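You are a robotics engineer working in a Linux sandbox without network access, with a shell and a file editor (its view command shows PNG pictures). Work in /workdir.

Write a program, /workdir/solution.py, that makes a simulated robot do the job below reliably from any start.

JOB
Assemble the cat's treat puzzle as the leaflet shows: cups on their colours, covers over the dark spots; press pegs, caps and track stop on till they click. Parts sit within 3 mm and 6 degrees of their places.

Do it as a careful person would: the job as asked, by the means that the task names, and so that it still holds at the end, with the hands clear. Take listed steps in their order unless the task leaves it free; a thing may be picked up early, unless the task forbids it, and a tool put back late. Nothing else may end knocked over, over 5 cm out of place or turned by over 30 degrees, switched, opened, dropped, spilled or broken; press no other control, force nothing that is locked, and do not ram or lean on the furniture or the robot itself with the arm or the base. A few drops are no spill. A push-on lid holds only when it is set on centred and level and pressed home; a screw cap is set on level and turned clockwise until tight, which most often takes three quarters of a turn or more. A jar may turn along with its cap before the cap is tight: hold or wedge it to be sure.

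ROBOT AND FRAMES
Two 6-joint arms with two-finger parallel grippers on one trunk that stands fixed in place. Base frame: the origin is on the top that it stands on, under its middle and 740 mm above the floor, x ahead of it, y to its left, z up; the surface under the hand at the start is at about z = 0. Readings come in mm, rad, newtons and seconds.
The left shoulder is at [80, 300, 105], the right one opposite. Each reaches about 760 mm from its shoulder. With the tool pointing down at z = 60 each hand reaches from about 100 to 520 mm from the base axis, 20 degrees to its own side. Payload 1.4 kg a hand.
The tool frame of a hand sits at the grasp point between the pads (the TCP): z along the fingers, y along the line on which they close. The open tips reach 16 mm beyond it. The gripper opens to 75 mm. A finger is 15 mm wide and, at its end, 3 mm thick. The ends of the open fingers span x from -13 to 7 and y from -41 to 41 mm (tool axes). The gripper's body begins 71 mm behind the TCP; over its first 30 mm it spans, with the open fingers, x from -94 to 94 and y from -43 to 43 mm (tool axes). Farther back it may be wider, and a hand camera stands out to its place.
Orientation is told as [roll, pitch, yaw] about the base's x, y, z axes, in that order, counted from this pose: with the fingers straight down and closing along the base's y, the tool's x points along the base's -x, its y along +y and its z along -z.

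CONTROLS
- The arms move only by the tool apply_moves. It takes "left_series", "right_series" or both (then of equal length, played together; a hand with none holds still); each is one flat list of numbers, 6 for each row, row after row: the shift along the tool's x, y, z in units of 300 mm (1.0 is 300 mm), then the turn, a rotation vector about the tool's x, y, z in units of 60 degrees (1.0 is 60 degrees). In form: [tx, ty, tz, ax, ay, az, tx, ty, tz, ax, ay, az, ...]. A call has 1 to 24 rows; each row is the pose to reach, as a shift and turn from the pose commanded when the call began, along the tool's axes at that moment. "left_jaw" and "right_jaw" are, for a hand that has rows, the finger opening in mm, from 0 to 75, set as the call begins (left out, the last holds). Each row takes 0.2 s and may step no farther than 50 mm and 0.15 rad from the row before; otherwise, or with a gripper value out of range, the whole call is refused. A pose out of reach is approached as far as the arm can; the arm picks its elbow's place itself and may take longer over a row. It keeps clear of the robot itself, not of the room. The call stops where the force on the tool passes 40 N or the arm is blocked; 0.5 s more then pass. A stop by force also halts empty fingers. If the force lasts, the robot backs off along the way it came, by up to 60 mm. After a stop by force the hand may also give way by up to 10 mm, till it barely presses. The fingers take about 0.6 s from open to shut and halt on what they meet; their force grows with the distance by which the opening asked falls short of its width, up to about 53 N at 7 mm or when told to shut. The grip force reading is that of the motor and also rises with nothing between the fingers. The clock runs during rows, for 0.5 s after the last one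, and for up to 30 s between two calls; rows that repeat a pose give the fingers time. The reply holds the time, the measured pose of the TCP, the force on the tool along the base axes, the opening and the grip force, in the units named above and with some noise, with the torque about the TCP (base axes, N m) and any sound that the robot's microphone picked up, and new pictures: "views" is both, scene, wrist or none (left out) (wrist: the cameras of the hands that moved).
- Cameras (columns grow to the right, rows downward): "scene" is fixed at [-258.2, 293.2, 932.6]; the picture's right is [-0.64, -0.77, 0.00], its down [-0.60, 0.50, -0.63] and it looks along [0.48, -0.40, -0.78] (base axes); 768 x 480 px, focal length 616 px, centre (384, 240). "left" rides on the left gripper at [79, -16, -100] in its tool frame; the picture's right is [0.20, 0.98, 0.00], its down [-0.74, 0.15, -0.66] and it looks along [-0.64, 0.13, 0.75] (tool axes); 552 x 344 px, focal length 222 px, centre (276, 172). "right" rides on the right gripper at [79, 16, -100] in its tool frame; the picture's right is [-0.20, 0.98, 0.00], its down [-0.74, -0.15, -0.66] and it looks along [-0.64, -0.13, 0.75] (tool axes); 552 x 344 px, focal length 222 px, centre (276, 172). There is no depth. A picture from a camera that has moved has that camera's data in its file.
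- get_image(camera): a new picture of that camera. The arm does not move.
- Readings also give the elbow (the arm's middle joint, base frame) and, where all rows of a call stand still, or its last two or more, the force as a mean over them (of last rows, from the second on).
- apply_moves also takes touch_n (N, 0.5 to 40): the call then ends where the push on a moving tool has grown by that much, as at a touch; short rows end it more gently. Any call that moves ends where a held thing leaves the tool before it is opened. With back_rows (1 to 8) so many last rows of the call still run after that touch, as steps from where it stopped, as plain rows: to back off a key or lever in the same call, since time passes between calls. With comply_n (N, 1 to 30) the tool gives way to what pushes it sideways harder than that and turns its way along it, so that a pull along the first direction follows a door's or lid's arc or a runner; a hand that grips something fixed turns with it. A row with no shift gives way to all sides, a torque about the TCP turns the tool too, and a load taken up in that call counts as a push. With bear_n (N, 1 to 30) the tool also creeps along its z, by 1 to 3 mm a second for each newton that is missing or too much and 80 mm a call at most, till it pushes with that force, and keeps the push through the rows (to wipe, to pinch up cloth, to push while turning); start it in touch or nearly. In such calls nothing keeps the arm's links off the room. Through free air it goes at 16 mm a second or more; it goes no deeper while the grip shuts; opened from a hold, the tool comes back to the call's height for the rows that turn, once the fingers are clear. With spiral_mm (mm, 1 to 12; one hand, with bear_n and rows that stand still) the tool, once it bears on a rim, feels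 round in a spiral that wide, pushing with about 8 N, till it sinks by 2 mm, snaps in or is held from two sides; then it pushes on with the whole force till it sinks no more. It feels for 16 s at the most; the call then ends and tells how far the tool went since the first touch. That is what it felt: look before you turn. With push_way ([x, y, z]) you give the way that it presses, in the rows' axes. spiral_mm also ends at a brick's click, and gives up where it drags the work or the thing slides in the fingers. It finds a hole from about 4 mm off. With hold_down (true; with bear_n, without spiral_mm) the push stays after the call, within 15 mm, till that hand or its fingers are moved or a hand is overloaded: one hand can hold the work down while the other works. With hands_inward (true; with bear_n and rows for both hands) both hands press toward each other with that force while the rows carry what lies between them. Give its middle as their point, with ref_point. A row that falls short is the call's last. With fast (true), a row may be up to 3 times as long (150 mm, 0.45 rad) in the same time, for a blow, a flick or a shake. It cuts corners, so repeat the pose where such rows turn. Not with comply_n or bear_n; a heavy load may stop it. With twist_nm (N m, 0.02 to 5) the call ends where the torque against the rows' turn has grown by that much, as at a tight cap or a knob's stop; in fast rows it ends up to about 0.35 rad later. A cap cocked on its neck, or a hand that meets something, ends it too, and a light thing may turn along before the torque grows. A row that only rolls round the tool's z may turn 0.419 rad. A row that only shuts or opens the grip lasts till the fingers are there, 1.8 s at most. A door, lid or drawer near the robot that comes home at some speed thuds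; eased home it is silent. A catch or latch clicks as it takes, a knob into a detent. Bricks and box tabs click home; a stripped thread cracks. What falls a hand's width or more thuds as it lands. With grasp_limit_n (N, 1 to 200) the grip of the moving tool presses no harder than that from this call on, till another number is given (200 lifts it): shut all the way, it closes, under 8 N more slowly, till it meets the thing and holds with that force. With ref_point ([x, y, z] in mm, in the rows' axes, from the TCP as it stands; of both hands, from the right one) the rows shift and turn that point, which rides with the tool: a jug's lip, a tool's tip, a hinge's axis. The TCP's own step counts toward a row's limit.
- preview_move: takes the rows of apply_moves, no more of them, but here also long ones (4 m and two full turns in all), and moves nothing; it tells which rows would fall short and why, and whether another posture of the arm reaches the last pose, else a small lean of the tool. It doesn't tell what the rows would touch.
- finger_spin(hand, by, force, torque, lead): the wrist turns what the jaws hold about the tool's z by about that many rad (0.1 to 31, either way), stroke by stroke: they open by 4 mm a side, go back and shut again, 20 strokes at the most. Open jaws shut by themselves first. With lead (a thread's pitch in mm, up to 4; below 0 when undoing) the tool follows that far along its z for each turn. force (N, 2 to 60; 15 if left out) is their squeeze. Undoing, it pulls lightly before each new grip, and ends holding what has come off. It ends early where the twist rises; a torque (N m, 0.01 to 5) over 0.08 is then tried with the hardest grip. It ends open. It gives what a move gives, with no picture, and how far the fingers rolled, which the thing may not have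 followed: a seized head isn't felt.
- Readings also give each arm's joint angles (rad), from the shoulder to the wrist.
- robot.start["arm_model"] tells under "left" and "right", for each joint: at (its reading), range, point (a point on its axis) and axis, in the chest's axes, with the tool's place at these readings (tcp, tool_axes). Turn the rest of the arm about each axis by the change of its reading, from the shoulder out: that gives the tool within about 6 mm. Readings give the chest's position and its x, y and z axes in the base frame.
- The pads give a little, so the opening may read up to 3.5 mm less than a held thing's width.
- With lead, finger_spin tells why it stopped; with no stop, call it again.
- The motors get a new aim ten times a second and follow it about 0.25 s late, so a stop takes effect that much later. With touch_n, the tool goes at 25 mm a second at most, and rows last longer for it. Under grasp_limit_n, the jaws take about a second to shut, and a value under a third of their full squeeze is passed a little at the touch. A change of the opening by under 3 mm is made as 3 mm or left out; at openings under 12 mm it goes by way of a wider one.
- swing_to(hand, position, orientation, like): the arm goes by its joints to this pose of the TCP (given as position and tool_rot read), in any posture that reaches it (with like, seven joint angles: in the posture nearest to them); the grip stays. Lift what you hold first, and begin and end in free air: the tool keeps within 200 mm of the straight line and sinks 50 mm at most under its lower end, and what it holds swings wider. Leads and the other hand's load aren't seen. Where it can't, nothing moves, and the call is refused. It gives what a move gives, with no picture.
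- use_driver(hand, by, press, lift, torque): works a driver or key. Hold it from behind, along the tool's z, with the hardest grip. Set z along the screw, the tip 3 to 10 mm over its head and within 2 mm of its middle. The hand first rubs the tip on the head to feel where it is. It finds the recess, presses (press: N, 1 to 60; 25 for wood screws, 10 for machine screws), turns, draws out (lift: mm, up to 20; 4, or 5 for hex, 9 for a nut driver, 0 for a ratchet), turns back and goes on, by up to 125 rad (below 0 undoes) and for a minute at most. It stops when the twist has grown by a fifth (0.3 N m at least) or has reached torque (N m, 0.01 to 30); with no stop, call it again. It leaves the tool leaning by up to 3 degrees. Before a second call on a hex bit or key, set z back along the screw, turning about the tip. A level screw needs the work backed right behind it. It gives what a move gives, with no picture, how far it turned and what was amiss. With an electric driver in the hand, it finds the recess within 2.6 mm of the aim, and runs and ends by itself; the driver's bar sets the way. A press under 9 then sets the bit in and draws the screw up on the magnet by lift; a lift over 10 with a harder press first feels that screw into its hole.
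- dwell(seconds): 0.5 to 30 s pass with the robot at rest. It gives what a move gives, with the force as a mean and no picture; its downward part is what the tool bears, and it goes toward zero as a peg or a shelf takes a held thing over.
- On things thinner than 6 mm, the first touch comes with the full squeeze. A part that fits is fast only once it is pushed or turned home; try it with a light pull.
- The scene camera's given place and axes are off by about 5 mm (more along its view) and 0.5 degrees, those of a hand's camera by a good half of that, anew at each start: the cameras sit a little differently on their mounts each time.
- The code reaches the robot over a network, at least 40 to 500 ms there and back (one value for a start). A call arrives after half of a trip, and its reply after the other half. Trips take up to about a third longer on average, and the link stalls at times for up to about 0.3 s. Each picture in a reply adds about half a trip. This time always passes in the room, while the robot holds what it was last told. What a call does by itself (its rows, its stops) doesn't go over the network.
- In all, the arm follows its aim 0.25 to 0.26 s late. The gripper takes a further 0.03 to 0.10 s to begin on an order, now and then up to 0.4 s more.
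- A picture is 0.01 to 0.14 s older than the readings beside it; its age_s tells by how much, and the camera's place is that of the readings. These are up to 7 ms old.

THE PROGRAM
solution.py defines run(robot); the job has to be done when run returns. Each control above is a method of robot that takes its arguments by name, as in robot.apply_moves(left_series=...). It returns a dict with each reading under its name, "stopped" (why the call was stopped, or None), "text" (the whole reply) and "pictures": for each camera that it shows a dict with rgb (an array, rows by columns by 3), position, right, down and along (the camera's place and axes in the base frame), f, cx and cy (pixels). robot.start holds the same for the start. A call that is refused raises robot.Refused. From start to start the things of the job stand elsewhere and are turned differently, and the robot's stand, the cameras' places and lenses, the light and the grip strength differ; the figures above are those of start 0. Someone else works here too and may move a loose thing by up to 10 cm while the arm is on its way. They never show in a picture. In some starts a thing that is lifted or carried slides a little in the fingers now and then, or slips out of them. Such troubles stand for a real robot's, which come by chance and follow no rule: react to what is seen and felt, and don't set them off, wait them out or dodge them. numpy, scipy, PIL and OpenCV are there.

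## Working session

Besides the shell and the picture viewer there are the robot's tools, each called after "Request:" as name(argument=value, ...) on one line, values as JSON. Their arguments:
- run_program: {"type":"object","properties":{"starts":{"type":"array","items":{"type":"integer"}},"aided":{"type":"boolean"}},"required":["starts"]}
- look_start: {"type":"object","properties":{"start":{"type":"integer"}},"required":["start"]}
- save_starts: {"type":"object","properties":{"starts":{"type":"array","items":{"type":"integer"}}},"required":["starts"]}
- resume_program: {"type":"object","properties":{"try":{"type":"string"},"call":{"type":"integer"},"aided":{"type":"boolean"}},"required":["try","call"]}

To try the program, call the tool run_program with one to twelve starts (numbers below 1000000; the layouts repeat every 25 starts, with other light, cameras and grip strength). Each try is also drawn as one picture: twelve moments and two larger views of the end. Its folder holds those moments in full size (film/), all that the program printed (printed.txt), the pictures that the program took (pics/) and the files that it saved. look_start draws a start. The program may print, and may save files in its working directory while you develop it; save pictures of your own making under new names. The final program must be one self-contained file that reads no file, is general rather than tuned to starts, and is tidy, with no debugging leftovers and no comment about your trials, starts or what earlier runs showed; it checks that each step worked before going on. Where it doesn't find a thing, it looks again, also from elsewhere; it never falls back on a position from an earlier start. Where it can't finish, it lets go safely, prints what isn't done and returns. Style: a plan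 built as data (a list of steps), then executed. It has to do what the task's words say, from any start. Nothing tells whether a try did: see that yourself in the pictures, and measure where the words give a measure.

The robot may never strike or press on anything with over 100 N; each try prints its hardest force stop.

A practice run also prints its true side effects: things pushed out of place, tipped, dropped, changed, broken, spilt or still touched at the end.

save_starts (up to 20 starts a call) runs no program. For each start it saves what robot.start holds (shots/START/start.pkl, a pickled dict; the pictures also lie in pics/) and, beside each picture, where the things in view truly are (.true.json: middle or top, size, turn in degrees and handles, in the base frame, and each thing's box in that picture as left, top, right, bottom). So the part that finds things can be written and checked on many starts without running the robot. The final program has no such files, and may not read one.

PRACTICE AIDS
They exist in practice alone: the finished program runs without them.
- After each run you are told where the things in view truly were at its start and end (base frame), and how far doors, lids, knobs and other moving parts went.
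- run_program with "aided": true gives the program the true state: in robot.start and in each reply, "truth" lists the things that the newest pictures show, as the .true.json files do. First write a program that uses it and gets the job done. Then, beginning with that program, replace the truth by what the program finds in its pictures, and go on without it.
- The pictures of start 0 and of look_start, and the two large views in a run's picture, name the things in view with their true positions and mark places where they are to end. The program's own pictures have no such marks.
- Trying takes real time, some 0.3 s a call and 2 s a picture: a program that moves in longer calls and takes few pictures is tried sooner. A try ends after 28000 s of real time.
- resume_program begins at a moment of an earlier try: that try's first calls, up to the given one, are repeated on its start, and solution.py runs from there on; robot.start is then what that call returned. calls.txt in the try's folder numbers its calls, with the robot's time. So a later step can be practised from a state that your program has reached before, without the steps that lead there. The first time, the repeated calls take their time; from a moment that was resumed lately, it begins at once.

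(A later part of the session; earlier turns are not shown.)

```bash
cd /workdir/src; cat head.txt models.py see.py
```

```text
"""Assembles the cat's treat puzzle.

The hands' cameras calibrate the arms on the board and find the loose parts. The steps of PLAN are then done in the
leaflet's order: a part is fetched (stood up or handed over by way of the table where need be), guided to its place by
sight, felt into it, and checked by its click or in a picture. A step that goes wrong is begun anew from what is seen."""
from contextlib import suppress

import cv2
import numpy as np
from scipy.ndimage import minimum_filter1d, uniform_filter1d
from scipy.spatial.transform import Rotation
from see import *

# ---------------------------------------------------------------- the puzzle and the gripper, in mm
BOARD_TOP = 30.0
WELLS = {"red": (-146, 64), "yellow": (-86, 64), "green": (-26, 64), "blue": (34, 64)}
POSTS = [(-150, 0), (-50, 0)]
TRACK = -64.0
TRACK_MOUTH = 18.1  # where a slider's middle is when it meets the rails
STOP_HOLE = (10.5, TRACK)
PINS = [(122, 32)] + [(122 + 42 * np.cos(a), 32 + 42 * np.sin(a)) for a in deg(30 + 60 * np.arange(6))]
RAILS = [block((-166.2, -3.9), (TRACK + side * inner, TRACK + side * 28.2), heights)
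         for side in (-1, 1) for inner, heights in ((13, (7.3, 10.3)), (22, (0, 7.3)))]
PROFILES = {"cup": [(22, 0), (22, 44)], "stop": [(10, 0), (10, 42)], "peg": [(9, 0), (8.95, 11), (8.45, 22), (7.3, 33.5), (6.45, 36), (5.3, 37)]}


def oval(centre, half):
    return lathe([(1, 0)], sides=20) * (*half, 1) + (*centre, 0)


def board_shapes():
    """The bare board. Its frame has z = 0 on the top face and x along the track toward the open end."""
    marks = [(lathe([(27.9, 0)], place, 48), colour) for colour, place in WELLS.items()]
    marks += [(lathe([(11.8, 0)], (u + 44, v)), "brown") for u, v in POSTS]
    marks += [(lathe([(10.9, 0)], (u, TRACK)), "brown") for u in (-143, -83, -23)]
    marks += [(lathe([(11.1, 0)], STOP_HOLE), "brown"), (oval((145.2, -74.7), (9.2, 8.4)), "brown")]
    marks += [(oval(toe, (3.8, 5.0)), "brown") for toe in [(150.3, -56.9), (139.9, -56.9), (158.3, -65), (132, -65)]]
    white = [lathe(profile, post, 16) for post in POSTS for profile in ([(6.4, 0), (6.4, 7.7)], [(3.9, 7.7), (3.9, 15.5), (2.9, 16.5)])]
    white += [lathe([(3.9, 0), (3.9, 6.8), (2.9, 7.8)], pin, 16) for pin in PINS]
    white += RAILS + [block((-178, -166.2), (TRACK - 28.2, TRACK + 28.2), (0, 9.4))]
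    return ([Shape(block((-180, 180), (-100, 100), (-BOARD_TOP, 0)), "wood", solid=False, weight=0.4)]
            + [Shape(points, colour, "wood", solid=False) for points, colour in marks] + [Shape(points, "white", "wood") for points in white])


def part_shapes(kind, colour):
    """The convex pieces of a part; its origin is the middle of its underside (of a cover: under its hole)."""
    if kind == "cap":
        return [Shape(lathe([(11, 14), (6, 17.9)]), colour), Shape(lathe([(11, 0), (11, 14)]), None, solid=False, weight=0.5)]
    if kind == "slider":
        flange = np.r_[block((-22, 22), (-17, 17), (0, 5.5)), block((-19, 19), (-20, 20), (0, 5.5))]
        bodies = [flange, block((-22, 22), (-11.5, 11.5), (5.5, 12)), lathe([(9, 12), (9, 31), (8, 32)])]
    elif kind == "cover":
        bodies = [lathe([(15, 0), (15, 8)]), block((0, 44), (-9, 9), (0, 7.4)), lathe([(17, 0), (17, 7.2)], (44, 0)),
                  lathe([(6.8, 7.2), (6.8, 25), (5.8, 26)], (44, 0))]
    else:
        bodies = [lathe(PROFILES[kind])]
    return [Shape(points, colour) for points in bodies]


FINGER = np.array([  # z, x on the camera's side, x on the far side, outer y, inner y on the camera's side, inner y on the far side
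    (17.9, 3.6, -2.8, 2.3, 0, 0), (14.9, 5.2, -5.6, 2.8, 0, 0), (3.9, 5.6, -14.7, 4.8, 0, -0.2), (-8.1, 4.7, -25.8, 7.2, -0.8, 0.4),
    (-28.1, 4.9, -46.2, 14.8, 1.1, 2.2), (-53.1, 4.3, -79.9, 26.4, 4, 1.9), (-61.1, 3.9, -92, 26, 5, 2.3)])


def gripper_shapes(opening):
    """Both fingers and the gripper's body, in the tool's frame."""
    shapes = [Shape(block((8, -94), (-55, 55), (-62, -110)), "black", weight=0)]
    for side in (-1, 1):
        rings = np.array([[(near, outer, z), (near, near_in, z), (far, 0.8 * outer, z), (far, far_in, z)]
                          for z, near, far, outer, near_in, far_in in FINGER])
        rings = (rings + (0, opening / 2, 0)) * (1, side, 1)
        shapes += [Shape(rings[a:b].reshape(-1, 3), "black") for a, b in ((0, 3), (2, 4), (3, 5), (4, 7))]
    return shapes
import cv2
from kin import *

# ---------------------------------------------------------------- pictures and outline fitting
HUES = {  # hue, half width of the hue band, least saturation, and how bright light shifts the hue and the saturation
    "red": (0, 10, 0.42, 0, 0), "orange": (19, 7, 0.64, 8, -0.1), "yellow": (45, 12, 0.58, 5, -0.1), "green": (128, 26, 0.33, 0, 0),
    "teal": (177, 18, 0.36, 0, 0), "blue": (222, 14, 0.46, 0, 0), "purple": (267, 22, 0.33, 0, 0), "wood": (33, 12, 0.24, 0, 0)}


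def ramp(x, low, high):
    return np.clip((x - low) / (high - low), 0, 1)


def hsv_of(rgb):
    return cv2.cvtColor(np.ascontiguousarray(rgb, np.float32).reshape(-1, 1, 3), cv2.COLOR_RGB2HSV).reshape(rgb.shape)


def likeness(hsv, colour):
    """From 0 to 1: how much these pixels look like the named colour."""
    hue, sat, val = np.moveaxis(hsv, -1, 0)
    if colour == "white":
        return ramp(sat, 0.34, 0.2) * ramp(val, 0.2, 0.35)
    if colour == "black":
        return ramp(val, 0.36, 0.22) * ramp(sat * val, 0.11, 0.06)
    if colour == "brown":
        return ramp(val, 0.72, 0.55) * ramp(np.abs((hue - 22 + 180) % 360 - 180), 35, 20) * ramp(sat, 0.1, 0.2)
    centre, width, least, drift, fade = HUES[colour]
    bright = ramp(val, 0.45, 0.85)
    off = np.abs((hue - centre - drift * bright + 180) % 360 - 180)
    return ramp(off, width + 4, width - 1) * ramp(sat - fade * bright, least - 0.07, least + 0.05) * ramp(val, 0.03, 0.07)


class Picture:
    """One picture with its lens data; `place` is the camera's pose in the base frame as it is read."""

    def __init__(self, shot):
        self.rgb = shot["rgb"].astype(np.float32) / 255
        self.soft = cv2.GaussianBlur(self.rgb, (0, 0), 0.6)
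        self.hsv = hsv_of(self.soft)
        self.f, self.centre = shot["f"], np.array([shot["cx"], shot["cy"]]) - 0.5
        axes = Rotation.from_matrix(np.c_[shot["right"], shot["down"], shot["along"]]).as_matrix()
        self.place = pose(shot["position"], axes)
        self.height, self.width = self.rgb.shape[:2]
        self.hidden = self.blind = np.zeros((self.height, self.width), np.uint8)

    def project(self, points):
        return points[..., :2] / np.maximum(points[..., 2:], 8.0) * self.f + self.centre

    def rays(self, pixels):
        pixels = np.asarray(pixels, float)
        return np.concatenate([(pixels - self.centre) / self.f, np.ones(pixels.shape[:-1] + (1,))], -1)

    def inside(self, pixels, margin=0):
        return ((pixels >= margin) & (pixels <= np.array([self.width, self.height]) - 1 - margin)).all(-1)

    def at(self, image, pixels):
        p = np.round(pixels).astype(int)
        return image[np.clip(p[..., 1], 0, self.height - 1), np.clip(p[..., 0], 0, self.width - 1)]

    def sample(self, pixels):
        p = pixels.astype(np.float32)
        return cv2.remap(self.soft, p[..., 0], p[..., 1], cv2.INTER_LINEAR, borderMode=cv2.BORDER_REPLICATE)

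    def hull(self, points):
        """Indices and pixels of the outline of a convex body given in the camera's frame."""
        pixels = self.project(points)
        order = cv2.convexHull(pixels.astype(np.float32), returnPoints=False)[:, 0]
        return order, pixels[order]

    def cover(self, bodies):
        """How many of these convex bodies (camera frame) cover each pixel."""
        count = np.zeros((self.height, self.width), np.uint8)
        for points in bodies:
            if points[:, 2].max() > 8:
                corners = self.hull(points)[1]
                low = np.maximum(corners.min(0), 0).astype(int)
                high = np.minimum(corners.max(0) + 2, (self.width, self.height)).astype(int)
                if (high > low).all():
                    patch = np.zeros((high - low)[::-1], np.uint8)
                    cv2.fillConvexPoly(patch, np.round((corners - low) * 8).astype(np.int32), 1, shift=3)
                    count[low[1]:high[1], low[0]:high[0]] += patch
        return count

    def coloured(self, shapes, t, colour):
        """How much of what shows of the shapes at the pose t (camera frame) has this colour."""
        body = self.cover([carry(t, s.points) for s in shapes]) > self.blind * 9
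        return likeness(self.hsv[body], colour).mean() if body.sum() > 1 else 0.0


class Shape:
    """A convex body or a flat mark, with its colour and the colour that surrounds it where these are known."""

    def __init__(self, points, colour, around=None, solid=True, weight=1.0):
        self.points, self.colour, self.around = np.asarray(points, float), colour, around
        self.solid, self.weight = solid, weight


def lathe(profile, centre=(0, 0), sides=28):
    """Corners of a round body from (radius, z) pairs."""
    a = np.arange(sides) * 2 * np.pi / sides
    grow = 2 / (1 + np.cos(np.pi / sides))
    return np.array([(centre[0] + grow * r * np.cos(t), centre[1] + grow * r * np.sin(t), z) for r, z in profile for t in a])


def block(xs, ys, zs):
    return np.array([(x, y, z) for x in xs for y in ys for z in zs], float)


def in_front(points, depth, near=25):
    """The corners of that part of a convex body which lies before the camera."""
    front = depth >= near
    share = ((depth[front, None] - near) / (depth[front, None] - depth[~front]))[..., None]
    return np.r_[points[front], (points[front, None] + share * (points[~front] - points[front, None])).reshape(-1, 3)]


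def outline(picture, shapes, t, hidden, spacing=2.5):
    """Visible outline samples of the shapes at the pose t: points in their frame, image normals, shape numbers."""
    bodies = [carry(t, s.points) for s in shapes]
    count = picture.cover([b for b, s in zip(bodies, shapes) if s.solid])
    points, normals, owners = [np.zeros((0, 3))], [np.zeros((0, 2))], [np.zeros(0, int)]
    for n, (shape, body) in enumerate(zip(shapes, bodies)):
        if shape.weight == 0 or body[:, 2].max() < 30:
            continue
        own = shape.points if body[:, 2].min() > 25 else in_front(shape.points, body[:, 2])
        body = carry(t, own)
        order, corners = picture.hull(body)
        if len(order) < 3 or (corners.max(0) < 0).any() or (corners.min(0) > (picture.width, picture.height)).any():
            continue
        step = np.roll(corners, -1, 0) - corners
        length = np.maximum(np.linalg.norm(step, axis=1), 1e-6)
        ends = np.cumsum(length)
        along = np.linspace(0, ends[-1], int(np.clip(ends[-1] / spacing, 8, 3000)), endpoint=False)
        k = np.searchsorted(ends, along, side="right")
        a, b = order[k], order[(k + 1) % len(order)]
        part = 1 - (ends[k] - along) / length[k]
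        part = part * body[a, 2] / np.maximum(part * body[a, 2] + (1 - part) * body[b, 2], 1e-6)
        p = own[a] + part[:, None] * (own[b] - own[a])
        normal = np.c_[step[k, 1], -step[k, 0]] / length[k, None]
        pixels = picture.project(carry(t, p))
        keep = picture.inside(pixels, 3) & (picture.at(hidden, pixels) == 0)
        keep &= picture.at(count, pixels + 2.2 * normal) == 0
        if not shape.solid:
            keep &= picture.at(count, pixels - 2.0 * normal) == 0
        keep &= np.cumsum(keep) % (keep.sum() // 140 + 1) == 0
        points.append(p[keep])
        normals.append(normal[keep])
        owners.append(np.full(keep.sum(), n))
    return np.concatenate(points), np.concatenate(normals), np.concatenate(owners)


def edge_scores(picture, shapes, pixels, normals, owners, reach):
    """For steps of half a pixel along each normal: how well an edge of the expected colours fits there."""
    steps = np.arange(-2 * reach - 4, 2 * reach + 5) / 2
    rgb = picture.sample(pixels[:, None] + steps[:, None] * normals[:, None])
    hsv = hsv_of(rgb)
    slope = np.linalg.norm(rgb[:, 5:-3] - rgb[:, 3:-5], axis=-1) / (0.25 + (hsv[:, :-8, 2] + hsv[:, 8:, 2]) / 2)
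    fits = np.zeros(slope.shape, np.float32)
    kinds = [(s.colour, s.around) for s in shapes]
    for colour, around in set(kinds):
        rows = np.array([k == (colour, around) for k in kinds])[owners]
        inner, outer = hsv[rows, :-8], hsv[rows, 8:]
        like = likeness(hsv[rows], colour) if colour else None
        if colour is None:
            fit = 0.4
        elif colour in ("brown", "black"):
            fit = like[:, :-8] * ramp(inner[..., 2] / (outer[..., 2] + 1e-3), 0.85, 0.68)
        elif colour == "white" and around is None:
            lighter = np.maximum(ramp(inner[..., 2] - outer[..., 2], 0.0, 0.06), ramp(outer[..., 1] - inner[..., 1], 0.1, 0.2))
            fit = like[:, :-8] * np.maximum(lighter, 0.3)
        else:
            fit = np.maximum(like[:, :-8] * (1 - 0.9 * like[:, 8:]), 0.3 * (reach <= 2 and around is None))
        fits[rows] = fit * (likeness(outer, around) if around else 1)
    return steps[4:-4], slope, fits


def find_edges(picture, shapes, pixels, normals, owners, reach):
    """The offset along each normal to its best edge, and how good that edge is."""
    steps, slope, fits = edge_scores(picture, shapes, pixels, normals, owners, reach)
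    peak = np.zeros(slope.shape, bool)
    peak[:, 1:-1] = (slope[:, 1:-1] >= slope[:, :-2]) & (slope[:, 1:-1] > slope[:, 2:])
    quality = np.sqrt(ramp(slope, 0.015, 0.25)) * fits * peak
    best = np.clip((quality * (1 - 0.45 * (steps / reach) ** 2)).argmax(1), 1, len(steps) - 2)
    rows = np.arange(len(best))
    before, here, after = slope[rows, best - 1], slope[rows, best], slope[rows, best + 1]
    fine = np.clip(0.5 * (before - after) / np.minimum(before - 2 * here + after, -1e-6), -0.5, 0.5)
    return steps[best] + fine / 2, quality[rows, best]


class Fit:
    """A fitted pose in the camera's frame, its covariance (own frame), and how much of the outline bears it out."""

    def __init__(self, t, cov, borne_out, owners):
        self.t, self.cov, self.borne_out, self.owners = t, cov, borne_out, owners
        self.agree, self.seen = int(borne_out.sum()), len(owners)
        self.share = self.agree / max(self.seen, 1)


def fit_outline(picture, shapes, guess, spread, reaches=(6, 4, 2.5, 2), start=None, hidden=None, noise=1.2):
    """Move the shapes onto their edges; `spread` is the guess's covariance. Blur may widen all outlines alike."""
    hidden = picture.hidden if hidden is None else hidden
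    prior = np.diag([0.4 ** -2] * 7)
    prior[:6, :6] = np.linalg.inv(spread)
    t, wider = (guess if start is None else start), 0.0
    weights = np.array([s.weight for s in shapes])
    for reach in reaches:
        points, normals, owners = outline(picture, shapes, t, hidden)
        seen = len(points)
        if seen < 6:
            return Fit(t, spread, np.zeros(seen, bool), owners)
        pixels = picture.project(carry(t, points))
        offsets, quality = find_edges(picture, shapes, pixels, normals, owners, reach)
        edges = pixels + offsets[:, None] * normals
        for width in (reach, reach / 2, max(reach / 4, 0.5)):
            seen_at = carry(t, points)
            miss = ((edges - picture.project(seen_at)) * normals).sum(1) - wider
            pull = np.c_[normals, -(normals * seen_at[:, :2]).sum(1) / seen_at[:, 2]] * (picture.f / seen_at[:, 2:]) @ t[:3, :3]
            jacobian = np.c_[pull, np.cross(points, pull), np.ones(seen)]
            w = weights[owners] * ramp(quality, 0.05, 0.6) / (1 + (miss / width) ** 2) ** 2 / noise ** 2
            info = prior + jacobian.T @ (w[:, None] * jacobian)
            step = np.linalg.solve(info, jacobian.T @ (w * miss) - prior @ np.r_[untwist(inv(guess) @ t), wider])
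            t, wider = t @ twist(step[:6]), wider + step[6]
    return Fit(t, np.linalg.inv(info)[:6, :6], (np.abs(miss) < 1.1) & (quality > 0.15), owners)


def slide_onto_edges(picture, shapes, t, reach, hidden=None, turns=(0.0,)):
    """Shift and turn the shapes across the picture, by up to `reach` pixels, to where their outline fits best."""
    points, normals, owners = outline(picture, shapes, t, picture.hidden if hidden is None else hidden, 3.5)
    if len(points) < 6:
        return t
    seen_at = carry(t, points)
    pixels = picture.project(seen_at)
    _, slope, fits = edge_scores(picture, shapes, pixels, normals, owners, reach)
    quality = cv2.GaussianBlur((np.sqrt(ramp(slope, 0.015, 0.25)) * fits).astype(np.float32), (11, 1), 1 + reach / 10)
    line = np.linspace(-reach, reach, 2 * min(int(reach), 14) + 1)
    shifts = np.stack(np.meshgrid(line, line), -1).reshape(-1, 2)
    shifts = shifts[np.hypot(*shifts.T) <= reach]
    middle = seen_at.mean(0)
    options = []
    for turn in turns:
        turned = pose(middle) @ twist(np.r_[0, 0, 0, turn * unit(middle)]) @ pose(-middle)
        flow = picture.project(carry(turned, seen_at)) - pixels
        index = np.clip(np.round(2 * (shifts @ normals.T + (flow * normals).sum(1) + reach)).astype(int), 0, 4 * reach)
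        total = quality[np.arange(len(points)), index].sum(1)
        options.append((total.max(), shifts[total.argmax()], turned))
    _, shift, turned = max(options, key=lambda o: o[0])
    return shifted(turned @ t, np.r_[shift * middle[2] / picture.f, 0])
```

```bash
cd /workdir/src; cat handle.py fitting.py
```

```text
from plan import *

# ---------------------------------------------------------------- taking, carrying and setting down
UPWARD = np.array([0.0, 0.0, 1.0])


class Trouble(Exception):
    """Something did not go as planned; the step is begun anew from what is seen then."""


class Shifted(Trouble):
    """The part has moved in the fingers, and its new pose there is known."""


class BoardLost(Trouble):
    """The hand's camera does not find the board where it was."""


class Hands:
    """Moves of the two arms, one at a time, and the part that is in hand.

    `taken` is its pose in the tool's frame when it was gripped, `held` the same as the newest picture has it."""

    def __init__(self, world):
        self.world, self.gauge = world, world.gauge
        self.arm = self.part = self.taken = self.held = self.width = None
        self.detour = 0

    def held_bodies(self):
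        return [carry(self.held, s.points) for s in self.part.shapes] if self.part else []

    def look(self):
        return self.world.picture(self.arm, self.held_bodies())

    def use(self, hand, room):
        if self.arm is not None and self.arm.hand != hand:
            self.travel(PARKED, room, look=False)
            self.world.arms[hand].synced = False
        self.arm = self.world.arms[hand]

    def travel(self, goal, room, jaw=None, look=True):
        """Go to these joint angles by a clear way."""
        arm = self.arm
        if not arm.synced:
            arm.sync()
        path = room.route(Hull(arm.hand, jaw or arm.opening, self.held_bodies()), arm.q, goal, self.detour)
        if path is None:
            self.detour = 0
            raise Trouble("no clear way")
        arm.follow(path, rest=int(look), look=look, jaw=jaw)
        self.check_hold()
        self.detour = (self.detour + 1) * arm.halted
        if arm.halted:
            raise Trouble("the arm was stopped on its way")

    def go(self, tool, room, jaw=None):
        goal = self.gauge.joints(self.arm.hand, tool)
        if self.gauge.margin(self.arm.hand, goal) < 0.005:
            raise Trouble("out of reach")
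        self.travel(goal, room, jaw)

    def slide(self, tool, speed=14, look=False, **options):
        """Go straight to a tool pose, as far as the joints allow."""
        path = self.arm.line(tool)
        path = path[:np.r_[self.gauge.margin(self.arm.hand, path) > 0, False].argmin()]
        if len(path):
            self.arm.follow(path, speed, rest=int(look), look=look, **options)
        self.check_hold()

    def let_go(self):
        if not self.part.mounted:
            self.part.t = self.arm.tool @ self.held
        self.part = None

    def check_hold(self):
        if self.part and self.arm.opening < self.width / 2:
            self.part.lost = not self.part.mounted
            self.let_go()
            raise Trouble("the part slipped out")

    def touch_down(self, tool, point):
        """Come down past a tool pose till something stops the hand; gives the height above that pose, or None."""
        for depth in (4.5, 9, 14):
            self.arm.nudge(shifted(tool, -depth * UPWARD), point, rows=4, free=False)
            height = -self.arm.miss(tool, point)[2]
            if height > 2.3 - depth:
                return height
        return None

    def feel_table(self, tool):
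        """Set the open fingertips on the table at this tool pose, to learn its true height."""
        arm = self.arm
        tips = fingertips(arm.opening)
        level = shifted(tool, -carry(tool, tips)[:, 2].min() * UPWARD)
        self.slide(above(level, 4))
        felt = self.touch_down(level, PAD)
        stance, tip = arm.stance(), pose(tips[carry(arm.tool, tips)[:, 2].argmin()])
        height = (arm.tool @ tip)[2, 3]
        dbg("table at %.1f" % height)  #D
        if felt is None or height > 5:
            raise Trouble("the table is not where it should be")
        self.gauge.learn_place(lambda x: stance.tool(x) @ tip, UPWARD[None], -0.2, 0.4)

    def grasp(self, part, t, hold, width):
        """Come down on a part at the pose t and shut the fingers. `hold` is the tool's pose on it."""
        arm, tool, opening = self.arm, t @ hold, self.arm.jaw
        self.slide(tool, 10)
        if arm.halted or arm.settle(tool, PAD, within=1.5, tries=2) > 3 and arm.settle(tool, PAD, within=3, tries=2) > 4:
            dbg("miss", arm.miss(tool, PAD))  #D
            raise Trouble("the hand did not get down to the part")
        squeeze = min(part.squeeze, 25) if rest_of(t) == SIDE else part.squeeze
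        arm.stay(3 if squeeze > 60 else 7, jaw=0, grasp_limit_n=squeeze)
        for _ in range(3):
            if arm.reply[arm.hand + "_grip_force"] < 0.7 * min(squeeze, 40):
                arm.stay(3)
        held, self.width = inv(arm.tool) @ t, arm.opening
        dbg("grasp", (inv(tool) @ arm.tool)[:3, 3], "opening", arm.opening, arm.reply[arm.hand + "_grip_force"])  #D
        if not width - 6 < arm.opening < width + 3:
            arm.stay(3, jaw=opening, grasp_limit_n=200)
            raise Trouble("the fingers did not close on the part")
        endwise = width > part.width
        pinch = carry(held, (*part.grip[:2], part.length / 2 if endwise else carry(inv(held), PAD)[2]))
        kept = (1, 0, 1) if not endwise else (0, 1, 0) if abs(held[1, 2]) > 0.96 else (1, 1, 1)
        squared = Rotation.align_vectors([held[:3, 2] * kept], [held[:3, 2]])[0].as_matrix()
        held = pose(pinch * (1, 0, 1), squared) @ pose(-pinch) @ held
        held = turned_to(held, (0, 1, 0)) if part.round and not endwise else held
        self.part, self.taken, self.held = part, held, held

    def pick_up(self, part, hold, width, picture):
        """Grasp and lift a part that the picture shows; for a low one, the table's height is felt first."""
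        if part.middle()[2] < 14 and part.round:
            self.feel_table(part.t @ hold)
            part.t = self.world.sight_part(picture, part.shapes, part.t, (3, 3, 0.1), (0.003, 0.003, 0.05)).pose
        self.grasp(part, part.t, hold, width)
        self.slide(above(part.t @ hold, RISE), look=True)
        self.sight_held(self.look(), slack=1.0)
        self.taken = self.held

    def sight_held(self, picture, edges=None, slack=0.5, search=True):
        """Refine the pose of the part in hand, and search for it if it is not there; True if it has moved in the fingers."""
        part, eye = self.part, inv(self.gauge.mount(self.arm.hand))
        edges = edges or part.edges

        def fit_near(held, slide, swing, start=None):
            spread = in_own_axes(held, (slide, 0.3, slide), (0.008, swing, 0.02), PAD)
            return fit_outline(picture, edges, eye @ held, spread, (3, 2, 2), start, picture.blind)

        near = fit = fit_near(self.taken, slack, 0.01)
        for swing in deg([0, -8, 8, -17, 17, -28, 28, -40, 40, -55, 55] * search):
            margin = 0.2 if swing and fit is near else 0.1
            if fit.share + margin < 1:
                held = pose(PAD, rot(1, swing)) @ pose(-PAD) @ self.taken
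                other = fit_near(held, 4, 0.08 if swing else 0.01, slide_onto_edges(picture, edges, eye @ held, 12, picture.blind))
                if other.share > max(0.72, fit.share + margin) and other.agree > max(18 if swing else 11, fit.agree + 2):
                    fit = other
        dbg_held(self, picture, edges, near, fit)  #D
        before, self.held = self.held, inv(eye) @ fit.t
        if fit is not near:
            self.taken = self.held
        return fit is not near and np.linalg.norm(carry(self.held, part.points) - carry(before, part.points), axis=1).max() > 3

    def release(self, clear=13):
        """Let go of the part where it is, and rise."""
        arm = self.arm
        self.let_go()
        arm.stay(2, jaw=self.width + clear + 2, grasp_limit_n=200)
        for _ in range(3):
            if arm.opening < arm.jaw - 2:
                arm.stay(2)
        self.slide(above(arm.tool, RISE), look=True)

    def set_down(self, t, room):
        """Put the part in hand on the table at the pose t."""
        part = self.part
        self.go(above(t @ inv(self.held), RISE * 0.7), room)
        if self.sight_held(self.look()):
            raise Shifted("the part has shifted in the fingers")
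        tool = t @ inv(self.held)
        self.slide(shifted(tool, 3 * UPWARD), 10)
        height = self.touch_down(tool, PAD)
        dbg("down at", height)  #D
        if height is not None and height > 9:
            self.world.blocked.append(carry(t, part.grip))
            raise Trouble("the place is not free")
        self.release()
        rest = rest_of(part.t)
        tilt = rest * 90 + 4 * (rest == SIDE and part.kind == "peg")
        part.t = part.resting(carry(part.t, part.grip), np.arctan2(*part.t[1::-1, 2 if rest == SIDE else 0]) + np.pi * (rest == OVER), deg(tilt))
from survey import *

# ---------------------------------------------------------------- putting a part into its place on the board
FLEX = 0.135  # mm that the arm bends for each newton, unseen by its readings


class Fitter:
    """Ways to mount the part in hand. Each takes the part's goal, a pose in the board's frame."""

    def __init__(self, hands):
        self.hands, self.world, self.gauge = hands, hands.world, hands.gauge
        self.bias = np.zeros(3)

    def on_board(self):
        """The pose of the part in hand in the board's frame."""
        return shifted(inv(self.gauge.board()) @ self.hands.arm.tool @ self.hands.held, self.bias)

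    def place(self, goal):
        """Where the part is, from its goal along the board's axes."""
        return (self.on_board() - goal)[:3, 3]

    def tool_for(self, goal, offset):
        return self.gauge.board() @ shifted(goal, offset - self.bias) @ inv(self.hands.held)

    def learn_height(self, above):
        """Take in a touch that came this much early. A camera errs mostly along its line of sight."""
        sight = (self.on_board() - inv(self.gauge.board()) @ self.hands.arm.stance().camera())[:3, 3]
        self.bias = self.bias - 0.6 * np.clip(above, -4, 4) * unit(sight) / min(unit(sight)[2], -0.6)

    def look(self, search=True):
        """See anew where the board lies and how the part sits in the fingers."""
        hands = self.hands
        picture = hands.look()
        moved = hands.part and hands.sight_held(picture, self.world.in_place(hands.part, self.on_board(), picture), search=search)
        for doubt, reach in ((0.5, 0), (6, 20), (50, np.inf)):
            self.gauge.loosen_board(doubt)
            fit = self.world.sight_board(picture, reach)
            dbg_board(self, picture, fit, reach)  #D
            if fit.trusted and moved:
                raise Shifted("the part has shifted in the fingers")
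            if fit.trusted:
                return picture
        raise BoardLost("the board is not in sight")

    def hover(self, goal, offset, room):
        self.bias, self.hands.arm.clicks = np.zeros(3), 0
        for _ in range(2):
            self.hands.go(self.tool_for(goal, offset), room)
            self.look()
            if np.linalg.norm(self.place(goal) - offset) < 12:
                break

    def sink(self, goal, mouth, seat):
        """Let the part bear lightly on its place and stir it where it sticks; True once it has come down to its seat."""
        arm, point = self.hands.arm, self.hands.held[:3, 3]
        arm.dip(point, self.place(goal)[2] - mouth + 5.5)
        level, deep, stirred = mouth, seat + 1 + 0.15 * (mouth - seat), False
        for _ in range(10):
            self.hands.check_hold()
            height = self.place(goal)[2]
            dbg("  sink", self.place(goal), "stirred" * stirred, dbg_true(self))  #D
            if arm.clicks or height < deep:
                return True
            if height < level - 2.2:
                level, stirred = height, False
                arm.nudge(shifted(arm.tool, -min(height - seat + 4, 8) * UPWARD), point, rows=3, free=False)
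            elif not stirred and not arm.halted:
                stirred, firm = True, seat > 0 and height < seat + 6.5
                deep = max(deep, height - 1.6) if firm else deep
                arm.stir(point, 4.5, 12 * firm)
            else:
                break
        if level == mouth:
            self.learn_height(height - mouth + 0.8)
        return False

    def ways_in(self, goal, mouth, seat):
        """Try the likeliest spots, and yield when the part goes in. It meets the board `mouth` above its goal and sinks to `seat`."""
        hands, arm = self.hands, self.hands.arm
        spots = block(*[np.arange(-5, 5.1, 0.4)] * 2, (0,))
        caught = ramp(np.linalg.norm(spots[:, None] - spots, axis=-1), 2.2, 0.4)
        odds = np.exp(-np.linalg.norm(spots, axis=1) / 0.7)
        for _ in range(8):
            spot = spots[(caught @ odds).argmax()]
            for _ in range(3):
                hands.slide(self.tool_for(goal, spot + (0, 0, mouth + 3.5)), 10, look=True)
                self.look()
                off, tilt = self.place(goal) - spot, np.arccos(min(self.on_board()[2, 2], 1))
                if 1.2 < off[2] - mouth < 7 and np.linalg.norm(off[:2]) < 4 and tilt < deg(2.5):
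                    break
            arm.trim(hands.held[:3, 3], carry(self.gauge.board(), goal[:3, 3] - self.bias + spot + (0, 0, mouth - 0.5)))
            dbg("aimed", spot[:2], self.place(goal), "tilt", np.degrees(tilt), "bias", self.bias)  #D
            if self.sink(goal, mouth, seat):
                if not arm.clicks:
                    self.look(search=False)
                off = self.place(goal)
                dbg("in", off, dbg_true(self))  #D
                if arm.clicks or (np.linalg.norm(off[:2]) < 4 and off[2] < mouth - 1.5 * (seat == 0)):
                    yield
            odds *= 1 - 0.8 * caught[(caught @ odds).argmax()]
            arm.dip(hands.held[:3, 3], min(self.place(goal)[2] - mouth, 0) - 3)
        raise Trouble("the part found no way in")

    def press(self, goal):
        """Push the part down harder and harder, till it clicks or has gone too far; then ease off."""
        arm = self.hands.arm
        give, force = arm.give(self.hands.held[:3, 3]), 0
        for stronger in (12, 19, 25, 30, 35, 39, 43):
            if arm.clicks or arm.halted or self.place(goal)[2] < -4 - 1.3 * FLEX * force or arm.reply[arm.hand + "_ft_force"][2] > 35:
                break
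            arm.send(arm.centred() + give * np.linspace(force, stronger, 3)[1:, None], free=False)
            force = stronger
            dbg("press", force, self.place(goal), arm.reply[arm.hand + "_ft_force"], arm.clicks, dbg_true(self))  #D
        if force:
            arm.send([arm.centred() - give * force / 8] * 2, free=False)
        return arm.clicks > 0

    def leave(self, part, t):
        """Let go of a part that should now have the pose t on the board; True if it is seen there or near by."""
        if self.hands.part:
            self.hands.release(9)
        part.t, part.mounted, part.lost = t, True, False
        return self.inspect(part, self.look())

    def inspect(self, part, picture):
        """Fit a mounted part in a picture; False if it is not seen."""
        board, edges = self.gauge.board(), self.world.in_place(part, part.t, picture)
        fit = self.world.sight_part(picture, edges, board @ part.t, (3, 3, 0.4), (0.01, 0.01, 0.08), 10)
        coloured = picture.coloured(edges, fit.t, part.colour)
        dbg_done(self, picture, part, fit, edges, coloured)  #D
        if fit.share < 0.4 or fit.agree < 15 or coloured < 0.4:
            return False
        if fit.share > 0.62 or not part.round:
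            part.t = inv(board) @ fit.pose
        return True

    def snap_on(self, goal, room, mouth, seat):
        """Set the part on its pin and press it home."""
        part = self.hands.part
        self.hover(goal, (0, 0, mouth + 18), room)
        for _ in self.ways_in(goal, mouth, seat):
            if self.press(goal):
                break
        self.leave(part, goal)
        part.t = goal

    def drop_in(self, goal, room, mouth, lead=0):
        """Lower the part into a loose fit; a thinner pin may lead the way, from `lead` above the mouth."""
        part = self.hands.part
        self.hover(goal, (0, 0, mouth + lead + 15), room)
        if lead:
            self.hands.slide(self.tool_for(goal, (0, 0, mouth + lead + 3)), 10)
        next(self.ways_in(goal, mouth, 0))
        self.hands.touch_down(self.tool_for(goal, self.place(goal) * (1, 1, 0)), self.hands.held[:3, 3])
        if not self.leave(part, goal) or np.linalg.norm((part.t - goal)[:2, 3]) > 3.5:
            part.t, part.mounted = self.gauge.board() @ part.t, False
            raise Trouble("the part is not seated")

    def slide_in(self, goal, room, entry):
        """Set the part on the board at `entry` along the track, and push it from there to its goal."""
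        hands, start = self.hands, entry - goal[0, 3]
        self.hover(goal, (start, 0, 22), room)
        hands.slide(self.tool_for(goal, (start, 0, 3)), 10)
        height = hands.touch_down(self.tool_for(goal, (start, 0, 0)), hands.held[:3, 3])
        dbg("slider down", height)  #D
        if height is None:
            raise Trouble("the board was not felt")
        self.learn_height(height + 0.3)
        self.slide_along(goal)

    def shove(self, goal, along, side=0.0):
        """Slide the part in hand over the board to a place, and see where it has got to."""
        self.hands.slide(self.tool_for(goal, (along, side, -0.3)), 6, look=True, free=False)
        self.look(search=False)
        dbg("shoved", along, side, self.place(goal), dbg_true(self))  #D
        return self.place(goal)

    def enter(self, goal):
        """Push a slider between the rails, making up for how far the hand strays to the side; True once it is in."""
        mouth, lead = TRACK_MOUTH - goal[0, 3], 0.0
        for side in (0, 0, 0, 1.2, -1.2):
            if self.place(goal)[0] > mouth - 3.5 and not self.hands.arm.halted:
                if abs(self.shove(goal, mouth + 4, side + lead)[1] - side - lead) > 0.9:
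                    self.hands.arm.nudge(self.tool_for(goal, (mouth + 4, side + lead, -0.3)), self.hands.held[:3, 3], free=False)
                lead -= 0.6 * np.clip(self.shove(goal, mouth - 9, side + lead)[1] - side, -2, 2)
        return self.place(goal)[0] <= mouth - 3.5

    def slide_along(self, goal):
        """Push a slider along the track toward its goal in short strokes, as far as it goes freely, and leave it."""
        part, stuck, short, entered = self.hands.part, 0, 0, True
        with suppress(Trouble):
            entered = self.enter(goal)
            along = self.place(goal)[0] * entered
            while abs(along) > 0.9 and stuck < 2 and not self.hands.arm.halted:
                aim = along - np.clip(along, -20, 12 if along + goal[0, 3] > -5 or stuck >= 1 else 25)
                stuck += 0.05 + 0.6 * (abs(along) < 3)
                aim -= np.sign(along) * min(0.6 * short, 3) * (aim == 0)
                heading, along = np.sign(along), self.shove(goal, aim)[0]
                short = max(heading * (along - aim), 0)
                if short > 7:
                    stuck, short = stuck + 1, 0
                    along = self.shove(goal, along + 2 * heading)[0]
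        if not entered:
            part.mounted = False
            self.hands.slide(self.tool_for(goal, (TRACK_MOUTH + 9 - goal[0, 3], 0, 0)), 6, free=False)
            raise Trouble("the slider does not go between the rails")
        self.leave(part, shifted(goal, self.place(goal) * (1, 1, 0)))

    def swing(self, goal):
        """Turn a cover about its post to its goal, and leave it."""
        hands = self.hands
        hands.slide(self.tool_for(goal, (0, 0, 0)), 5, free=False)
        hands.arm.settle(self.tool_for(goal, (0, 0, 0)), PAD, within=1.0, tries=2, free=False)
        self.leave(hands.part, goal)
```

```bash
cd /workdir/src; cat job.py world.py
```

```text
from fitting import *

# ---------------------------------------------------------------- the job
PLAN = (  # in the leaflet's order: name, colour, place on the board, the way to mount it and its measures
    [(f"slider {n + 1}", "teal", (u, TRACK, 0), Fitter.slide_in, dict(entry=29)) for n, u in enumerate((-127.6, -83, -38.4))]
    + [("track stop", "black", (*STOP_HOLE, -14), Fitter.snap_on, dict(mouth=14, seat=3.5))]
    + [(f"cover {n + 1}", "purple", (*post, 0), Fitter.drop_in, dict(mouth=7.7, lead=8.8)) for n, post in enumerate(POSTS)]
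    + [(f"cap {n + 1}", "white", (*post, 9), Fitter.snap_on, dict(mouth=7.5, seat=2.5)) for n, post in enumerate(POSTS)]
    + [(f"peg {n + 1}", "orange", (*pin, 0), Fitter.snap_on, dict(mouth=7.8, seat=3.3)) for n, pin in enumerate(PINS)]
    + [(f"{colour} cup", colour, (*well, -14), Fitter.drop_in, dict(mouth=14)) for colour, well in WELLS.items()])
ATTEMPTS = 12


def goals_of(part):
    """The first place on the board for a part of this colour."""
    return [pose(step[2]) for step in PLAN if step[1] == part.colour][:1]


class Job:
    def __init__(self, robot):
        self.world = World(robot)
        self.hands = Hands(self.world)
        self.survey, self.fitter = Survey(self.hands), Fitter(self.hands)
        self.random = np.random.default_rng(0)
        self.refuted, self.chosen, self.retake = [], None, False
        self.troubles = (Trouble, robot.Refused, ValueError)

    def best(self, options, part):
        """The cheapest option; the more often the part has failed, the more the choice varies."""
        if not options:
            raise Trouble("there is no way to move the part")
        return min(options, key=lambda o: o[0] + 2 * min(part.failures, 4) * self.random.random())

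    def find(self, colour, lost=None):
        """Search for a part of this colour, in place of one that has got lost."""
        found = self.survey.search(colour, lost.middle() if lost else self.world.gauge.board()[:3, 3], self.refuted)
        self.world.parts = [p for p in self.world.parts if p is not lost] + [found] * bool(found)
        if found is None:
            self.refuted.clear()
            raise Trouble("no such part was found")
        found.fallen, found.failures = True, max(lost.failures - 1, 0) if lost else 2
        return found

    def choose(self, colour):
        """A loose part of this colour. Whatever has got lost is searched for first."""
        if self.hands.part and self.hands.part.colour != colour:
            self.put_away()
        if self.hands.part:
            return self.hands.part
        found = [self.find(part.colour, part) for part in self.world.loose() if part.lost]
        parts = [p for p in found if p.colour == colour] or self.world.loose(colour) or [self.find(colour)]
        return min(parts, key=lambda p: (p.failures // 2, rest_of(p.t) != UP, np.linalg.norm(p.middle() - self.hands.arm.tool[:3, 3])))

    def recognise(self, part, picture):
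        """Fit a loose part in a close view. In doubt, try every way of lying; tell the ends of a round one apart."""
        def fit_at(t, shapes, reach):
            return self.world.sight_part(picture, shapes, t, (8, 8, 0.2), (0.003, 0.003, 0.2), reach)

        guesses = [part.t]
        if part.kind == "slider" or (part.kind == "peg" and rest_of(part.t) == SIDE):
            middle = part.middle() * (1, 1, 0)
            guesses.append(pose(middle, rot(2, np.pi if part.round else np.pi / 2)) @ pose(-middle) @ part.t)
        fits = [fit_at(t, part.shapes, 22) for t in guesses]
        fit = max(fits, key=lambda f: f.agree)
        if fit.agree > 8 and (fit.share < 0.75 or part.failures or part.fallen):
            middle, plain = part.points.mean(0), fit_at(fit.pose, part.edges, 0)
            others = [fit_at(shifted(t, (carry(fit.pose, middle) - carry(t, middle)) * (1, 1, 0)), part.edges, 12)
                      for t in part.rests(True, carry(part.t, part.points)[:, 2].min())]
            other = max(others, key=lambda f: f.share * (f.agree > 20))
            fit = other if other.share > max(0.7, plain.share + 0.1) else plain if plain.share > fit.share + 0.1 else fit
            fits.append(fit)  #D
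        dbg_part(self, picture, part, fits, fit)  #D
        mounted = [carry(self.world.gauge.board(), p.middle()) for p in self.world.parts if p.mounted]
        taken = any(np.linalg.norm(carry(fit.pose, part.points.mean(0)) - middle) < 17 for middle in mounted)
        seen = fit.share > (0.62 if part.middle()[2] > BOARD_TOP else 0.5) and picture.coloured(part.edges, fit.t, part.colour) > 0.25
        if taken or not seen or fit.agree < 20:
            self.refuted.append(part.middle())
            part.lost = True
            raise Trouble("the part is not where it was")
        part.t = turned_to(fit.pose, part.t[:3, 1]) if part.round and rest_of(fit.pose) != SIDE else fit.pose
        if (part.kind == "stop" or (part.fallen and part.kind in ("cap", "cup"))) and wrong_way_round(picture, part, fit.t):
            part.t = part.t @ pose((0, 0, part.length), rot(1, np.pi))

    def take(self, part, picks):
        """Look at the part from close by and, if it lies as was thought, pick it up in the best of these ways."""
        hands, room = self.hands, Room(self.world)
        cost, hand, tool, width, opening = self.best([(o[0] + 1.5 * (o[1] != hands.arm.hand), *o[1:]) for o in picks], part)
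        hold = inv(part.t) @ tool
        dbg("take", hand, "cost %.1f" % cost, "lean %.0f roll %.0f open %.0f" % (*np.degrees(np.arcsin(tool[2, :2])), opening), part.middle(), rest_of(part.t))  #D
        hands.use(hand, room)
        hands.go(above(tool, RISE), room, opening)
        picture = hands.look()
        self.recognise(part, picture)
        shift, turn = np.linalg.norm(untwist(inv(tool) @ part.t @ hold).reshape(2, 3), axis=1)
        clear = Room(self.world, [part]).posture_costs(Hull(hand, opening), (part.t @ hold)[None])[0] < np.inf
        if (shift < 14 and turn < 0.25) if clear else (shift < 1.5 and turn < 0.03):
            if shift > 4 or turn > 0.1:
                hands.slide(above(part.t @ hold, RISE * 0.8))
            hands.pick_up(part, hold, width, picture)

    def put_away(self, far_from=()):
        """Set the part in hand down on a free spot."""
        hands = self.hands
        transfer = Transfer(self.world, hands.part, goals_of(hands.part), far_from=far_from)
        hands.set_down(self.best([o for o in transfer.puts(hands.arm.hand, hands.held) if not o[1]], hands.part)[2], transfer.room)

    def make_room(self, part, goals):
        """Carry off a loose part that keeps the hand from this one."""
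        def apart(other):
            return np.linalg.norm(other.middle() - part.middle())

        near = sorted((p for p in self.world.loose() if p is not part and apart(p) < 260), key=apart)
        for group in [[p] for p in near] + [near]:
            if Transfer(self.world, part, goals, without=group).picks():
                for other in group:
                    picks = Transfer(self.world, other, goals_of(other)).picks()
                    if picks:
                        self.take(other, picks)
                        return self.hands.part and self.put_away([part.middle()])
        raise Trouble("there is no way to take the part")

    def fetch(self, part, goals):
        """Get a part into a hold from which it can be mounted, standing it up or handing it over by way of the table."""
        hands, transfer = self.hands, None
        for _ in range(16):
            if transfer is None or rest_of(part.t) not in transfer.rests:
                transfer = Transfer(self.world, part, goals)
            if hands.part:
                _, final, t = self.best([o for o in transfer.puts(hands.arm.hand, hands.held) if not (o[1] and self.retake)], part)
                if final:
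                    return t, transfer.room
                hands.set_down(t, transfer.room)
            elif picks := transfer.picks():
                self.retake = False
                self.take(part, picks)
            else:
                self.make_room(part, goals)
                transfer = None
        raise Trouble("no good hold was found")

    def mount(self, colour, place, way, measures):
        part = self.chosen = self.choose(colour)
        goals = course_of(pose((measures["entry"], *place[1:])), pose(place)) if "entry" in measures else [pose(place)]
        turn, room = self.fetch(part, goals)
        part.goal = goals[-1] @ turn
        way(self.fitter, part.goal, room, **measures)
        self.refuted.clear()
        return part

    def straighten(self, part, just_seen):
        """See that a slider or a cover is at its goal; if it is not, take it by its knob and bring it there."""
        hands, fitter = self.hands, self.fitter
        holds = np.concatenate([hold_of(part, YAWS, deg(lean)) for lean in (-15, 0, 15)])

        def off():
            u, v, _ = carry(part.t, part.grip) - carry(part.goal, part.grip)
            return np.hypot(u, v * (0.4 if part.kind == "slider" else 1)) > 1.8

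        if just_seen and not off():
            return
        room = Room(self.world, [part])
        costs = [board_costs(room, hand, part, course_of(part.t, part.goal)[:, None] @ holds) + 3 * (hand != hands.arm.hand) for hand in HANDS]
        _, hand, hold = self.best([(costs[n][k], HANDS[n], holds[k]) for n, k in np.argwhere(np.isfinite(costs))], part)
        hands.use(hand, room)
        hands.go(above(self.world.gauge.board() @ part.t @ hold, RISE), Room(self.world), part.width + 12)
        if not fitter.inspect(part, fitter.look()):
            raise Trouble("the part is not seen at its place")
        if off():
            hands.grasp(part, self.world.gauge.board() @ part.t, hold, part.width)
            fitter.bias = np.zeros(3)
            (fitter.slide_along if part.kind == "slider" else fitter.swing)(part.goal)
        if off():
            raise Trouble("the part is still off its place")

    def recover(self, trouble):
        """Get the hand clear after a trouble, and look for the board if that was missing."""
        hands = self.hands
        with suppress(*self.troubles):
            if hands.part and hands.part.mounted:
                hands.release(9)
            elif not hands.part:
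                hands.arm.stay(2, jaw=max(hands.arm.opening, 25), grasp_limit_n=200)
            hands.slide(shifted(hands.arm.tool, UPWARD * np.clip(100 - hands.arm.tool[2, 3], 5, 45)), look=True)
            if isinstance(trouble, BoardLost):
                self.survey.find_board_again()

    def do(self, name, colour, place, way, measures):
        """Mount the part of a step unless it is on the board, and see that it sits right; False if that keeps failing."""
        dbg_step(self, name)  #D
        for _ in range(ATTEMPTS):
            there = [p for p in self.world.parts if p.mounted and np.allclose(p.goal[:3, 3], place) and p.colour == colour]
            self.chosen = there[0] if there else None
            try:
                part = self.chosen or self.mount(colour, place, way, measures)
                if not part.round:
                    self.straighten(part, just_seen=not there)
                return True
            except self.troubles as trouble:
                print(f"{name}: {trouble}")
                dbg_trace(trouble)  #D
                dbg("TROUBLE", trouble)  #D
                self.retake = self.retake or not isinstance(trouble, Shifted)
                if self.chosen:
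                    self.chosen.failures += 1
                self.recover(trouble)
        return False

    def finish(self):
        """Set down what is still in hand, and get the hands clear."""
        hands = self.hands
        for attempt in range(7):
            try:
                if hands.part and attempt < 4:
                    self.put_away()
                elif hands.part:
                    hands.slide(shifted(hands.arm.tool, -hands.arm.tool[2, 3] * UPWARD), touch_n=10)
                    hands.release()
                return hands.travel(PARKED, Room(self.world), look=False)
            except self.troubles as trouble:
                self.recover(trouble)


def run(robot):
    robot = dbg_wrap(robot)  #D
    job, left = Job(robot), list(PLAN)
    job, left = dbg_resume(job, PLAN)  #D
    colours = [step[1] for step in PLAN]
    try:
        job.survey.take_stock({colour: colours.count(colour) for colour in (*WELLS, "teal", "purple", "orange", "black", "white")})
        while left and job.do(*left[0]):
            left.pop(0)
        left = left or [step for step in PLAN if not job.do(*step)]
    except job.troubles as trouble:
        print(trouble)
    job.finish()
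    print("not done: " + ", ".join(step[0] for step in left) if left else "the puzzle is assembled")
    dbg_end(job)  #D
from find import *

# ---------------------------------------------------------------- what is known of the table
PARKED = np.array([0.0, -0.35, 1.25, 1.2, 0.0, 0.0])
KINDS = {  # where the fingers hold it, its width there, its length, the squeeze (N), and how many turns look alike
    "slider": ((0, 0, 22.5), 18, 32, 200, 2), "stop": ((0, 0, 30), 20, 42, 200, 24), "cover": ((44, 0, 17), 13.6, 26, 200, 1),
    "cap": ((0, 0, 8), 22, 18, 200, 24), "peg": ((0, 0, 21), 17.3, 37, 200, 24), "cup": ((0, 0, 33), 44, 44, 30, 24)}


class Part:
    """A part: its pose `t` in the base frame, or in the board's frame once it is mounted."""

    def __init__(self, kind, colour, t=None):
        self.kind, self.colour, self.t = kind, colour, t
        self.shapes = part_shapes(kind, colour)
        self.points = np.concatenate([s.points for s in self.shapes])
        self.edges = [Shape(self.points, None)] if kind == "cap" else [Shape(s.points, None) for s in self.shapes]
        grip, self.width, self.length, self.squeeze, self.symmetry = KINDS[kind]
        self.grip, self.round = np.array(grip, float), self.symmetry == 24
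        self.mounted = self.lost = self.fallen = False
        self.goal, self.failures = None, 0

    def middle(self):
        return carry(self.t, self.points.mean(0))

    def resting(self, place, yaw, tilt, level=0.0):
        """Its pose on a level surface with the grip point over `place`, tipped by `tilt` toward `yaw`."""
        axes = rot(2, yaw) @ rot(1, tilt)
        height = level - ((self.points - self.grip) @ rot(1, tilt)[2]).min()
        place = np.asarray(place, float)[..., :2]
        return pose(np.concatenate([place, np.full(place.shape[:-1] + (1,), height)], -1) - axes @ self.grip, axes)

    def rests(self, fallen, level):
        """The poses in which it may lie on a level surface."""
        lying = {"peg": 94, "stop": 90}.get(self.kind)
        tilts = (0, lying or 90, 180) if fallen else (0, lying) if lying else (0,)
        turns = {tilt: 24 if tilt % 180 else 24 // self.symmetry for tilt in tilts}
        return [self.resting((0, 0), k * np.pi / 12, deg(tilt), level) for tilt, count in turns.items() for k in range(count)]


def in_own_axes(t, shift, turn, pivot=None):
    """A covariance in the pose's own axes, from standard deviations along the outer axes and about them (through a pivot)."""
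    axes = np.kron(np.eye(2), t[:3, :3])
    if pivot is not None:
        axes[3:, :3] = np.cross(np.eye(3), t[:3, 3] - pivot) @ t[:3, :3]
    return axes.T @ np.diag(np.r_[np.broadcast_to(shift, 3), np.broadcast_to(turn, 3)] ** 2) @ axes


class World:
    def __init__(self, robot):
        self.robot = robot
        self.gauge = Gauge(robot.start)
        self.arms = {hand: Arm(robot, hand, self.gauge) for hand in HANDS}
        self.parts = []
        self.leaflet = []
        self.blocked = []

    def loose(self, colour=None):
        return [part for part in self.parts if not part.mounted and colour in (None, part.colour)]

    def leaflet_bodies(self):
        """The leaning leaflet as steps, with a margin."""
        return [carry(t, block((z * 0.53 - 22, 200), (-222, 222), (z + 10,))) for z in range(0, 270, 10) for t in self.leaflet]

    def level_at(self, place):
        """The height of the surface at a place: the board's top or the table."""
        return BOARD_TOP * (np.abs(carry(inv(self.gauge.board()), place)[:2]) < (180, 100)).all()

    def in_place(self, part, t, picture):
        """The edges of a part at the pose t on the board, above the board's top; what stands before it is masked in the picture."""
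        eye = inv(picture.stance.camera()) @ self.gauge.board()
        far = np.linalg.norm(carry(eye @ t, part.points.mean(0)))
        bodies = [carry(eye @ p.t, s.points) for p in self.parts if p.mounted and p is not part for s in p.shapes]
        masks = [b for b in bodies if np.linalg.norm(b.mean(0)) < far - 10]
        edges = [Shape(np.maximum(s.points, (-99, -99, -t[2, 3])), None) for s in part.edges]
        if part.kind == "slider" and t[2, 3] < 4:
            masks += [carry(eye, rail) for rail in RAILS]
            edges = [Shape(edges[1].points * (1, 1, 0) + (0, 0, 12), None, solid=False), edges[2],
                     Shape(block((-22, 22), (-11.5, 11.5), (0, 12)), None, solid=False, weight=0.5)]
        picture.blind = picture.blind | picture.cover(masks)
        return edges

    def gripper_mask(self, picture, hand, opening):
        tool = inv(self.gauge.mount(hand))
        return cv2.dilate(picture.cover([carry(tool, s.points) for s in gripper_shapes(opening)]), np.ones((5, 5), np.uint8))

    def picture(self, arm, held=()):
        """The hand's newest picture, with the gripper and what it holds masked out."""
        if arm.hand not in arm.reply["pictures"]:
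            arm.stay(look=True)
        picture = Picture(arm.reply["pictures"][arm.hand])
        picture.stance = arm.stance()
        tool = inv(self.gauge.mount(arm.hand))
        picture.blind = self.gripper_mask(picture, arm.hand, arm.opening)
        picture.hidden = cv2.dilate(picture.blind | picture.cover([carry(tool, points) for points in held]), np.ones((7, 7), np.uint8))
        return picture

    def sight_fingers(self, arm, picture):
        """Learn where the camera sits from where it sees the fingers."""
        def model(x):
            return inv(self.gauge.mount(arm.hand, x))

        guess, slope = self.gauge.expect(model)
        spread = slope @ self.gauge.cov @ slope.T
        fit = fit_outline(picture, gripper_shapes(arm.opening), guess, spread, (10, 6, 4, 2.5, 2), hidden=0 * picture.hidden, noise=2.5)
        if fit.share > 0.55:
            self.gauge.learn(model, guess, spread, fit)
        return fit

    def fit_board(self, picture, reach=0):
        """Fit the board's outline in a hand's picture; with a reach (pixels), it may lie that far off."""
        def model(x):
            return inv(picture.stance.camera(x)) @ self.gauge.board(x)

        shapes = BOARD + [Shape(carry(p.t, s.points), p.colour, weight=0) for p in self.parts if p.mounted for s in p.shapes]
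        guess, slope = self.gauge.expect(model)
        spread = slope @ self.gauge.cov @ slope.T
        if reach == np.inf:
            camera = picture.stance.camera()
            _, x, y, yaw = match_board(picture, camera, self.gauge.x[-1] + deg(np.arange(-12, 13, 3)))
            fit = fit_outline(picture, shapes, guess, spread, (12, 9, 6, 4, 2.5, 2), inv(camera) @ pose((x, y, BOARD_TOP), rot(2, yaw)))
        elif reach:
            start = slide_onto_edges(picture, shapes, guess, reach, turns=deg([-4, -2, 0, 2, 4]))
            fit = fit_outline(picture, shapes, guess, spread, (9, 6, 4, 2.5, 2), start)
        else:
            fit = fit_outline(picture, shapes, guess, spread)
        marks = fit.borne_out[fit.owners < len(BOARD) - len(RAILS) - 1]
        fit.lesson = (model, guess, spread)
        fit.trusted = fit.agree >= 60 and (fit.share > 0.45 or marks.sum() > 30 + 0.45 * len(marks)) or fit.agree >= 30 and fit.share > 0.8
        return fit

    def sight_board(self, picture, reach=0):
        fit = self.fit_board(picture, reach)
        if fit.trusted:
            self.gauge.learn(*fit.lesson, fit)
        return fit

    def sight_part(self, picture, shapes, t, shift, turn, reach=0):
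        """Fit a part's shapes near the pose t (base frame), given how far off that may be."""
        def model(x):
            return inv(picture.stance.camera(x)) @ t

        guess, slope = self.gauge.expect(model)
        spread = slope @ self.gauge.cov @ slope.T + in_own_axes(t, shift, turn)
        start = slide_onto_edges(picture, shapes, guess, reach, picture.blind) if reach else guess
        fit = fit_outline(picture, shapes, guess, spread, (5, 3, 2, 2), start, picture.blind)
        fit.pose = picture.stance.camera() @ fit.t
        return fit
```

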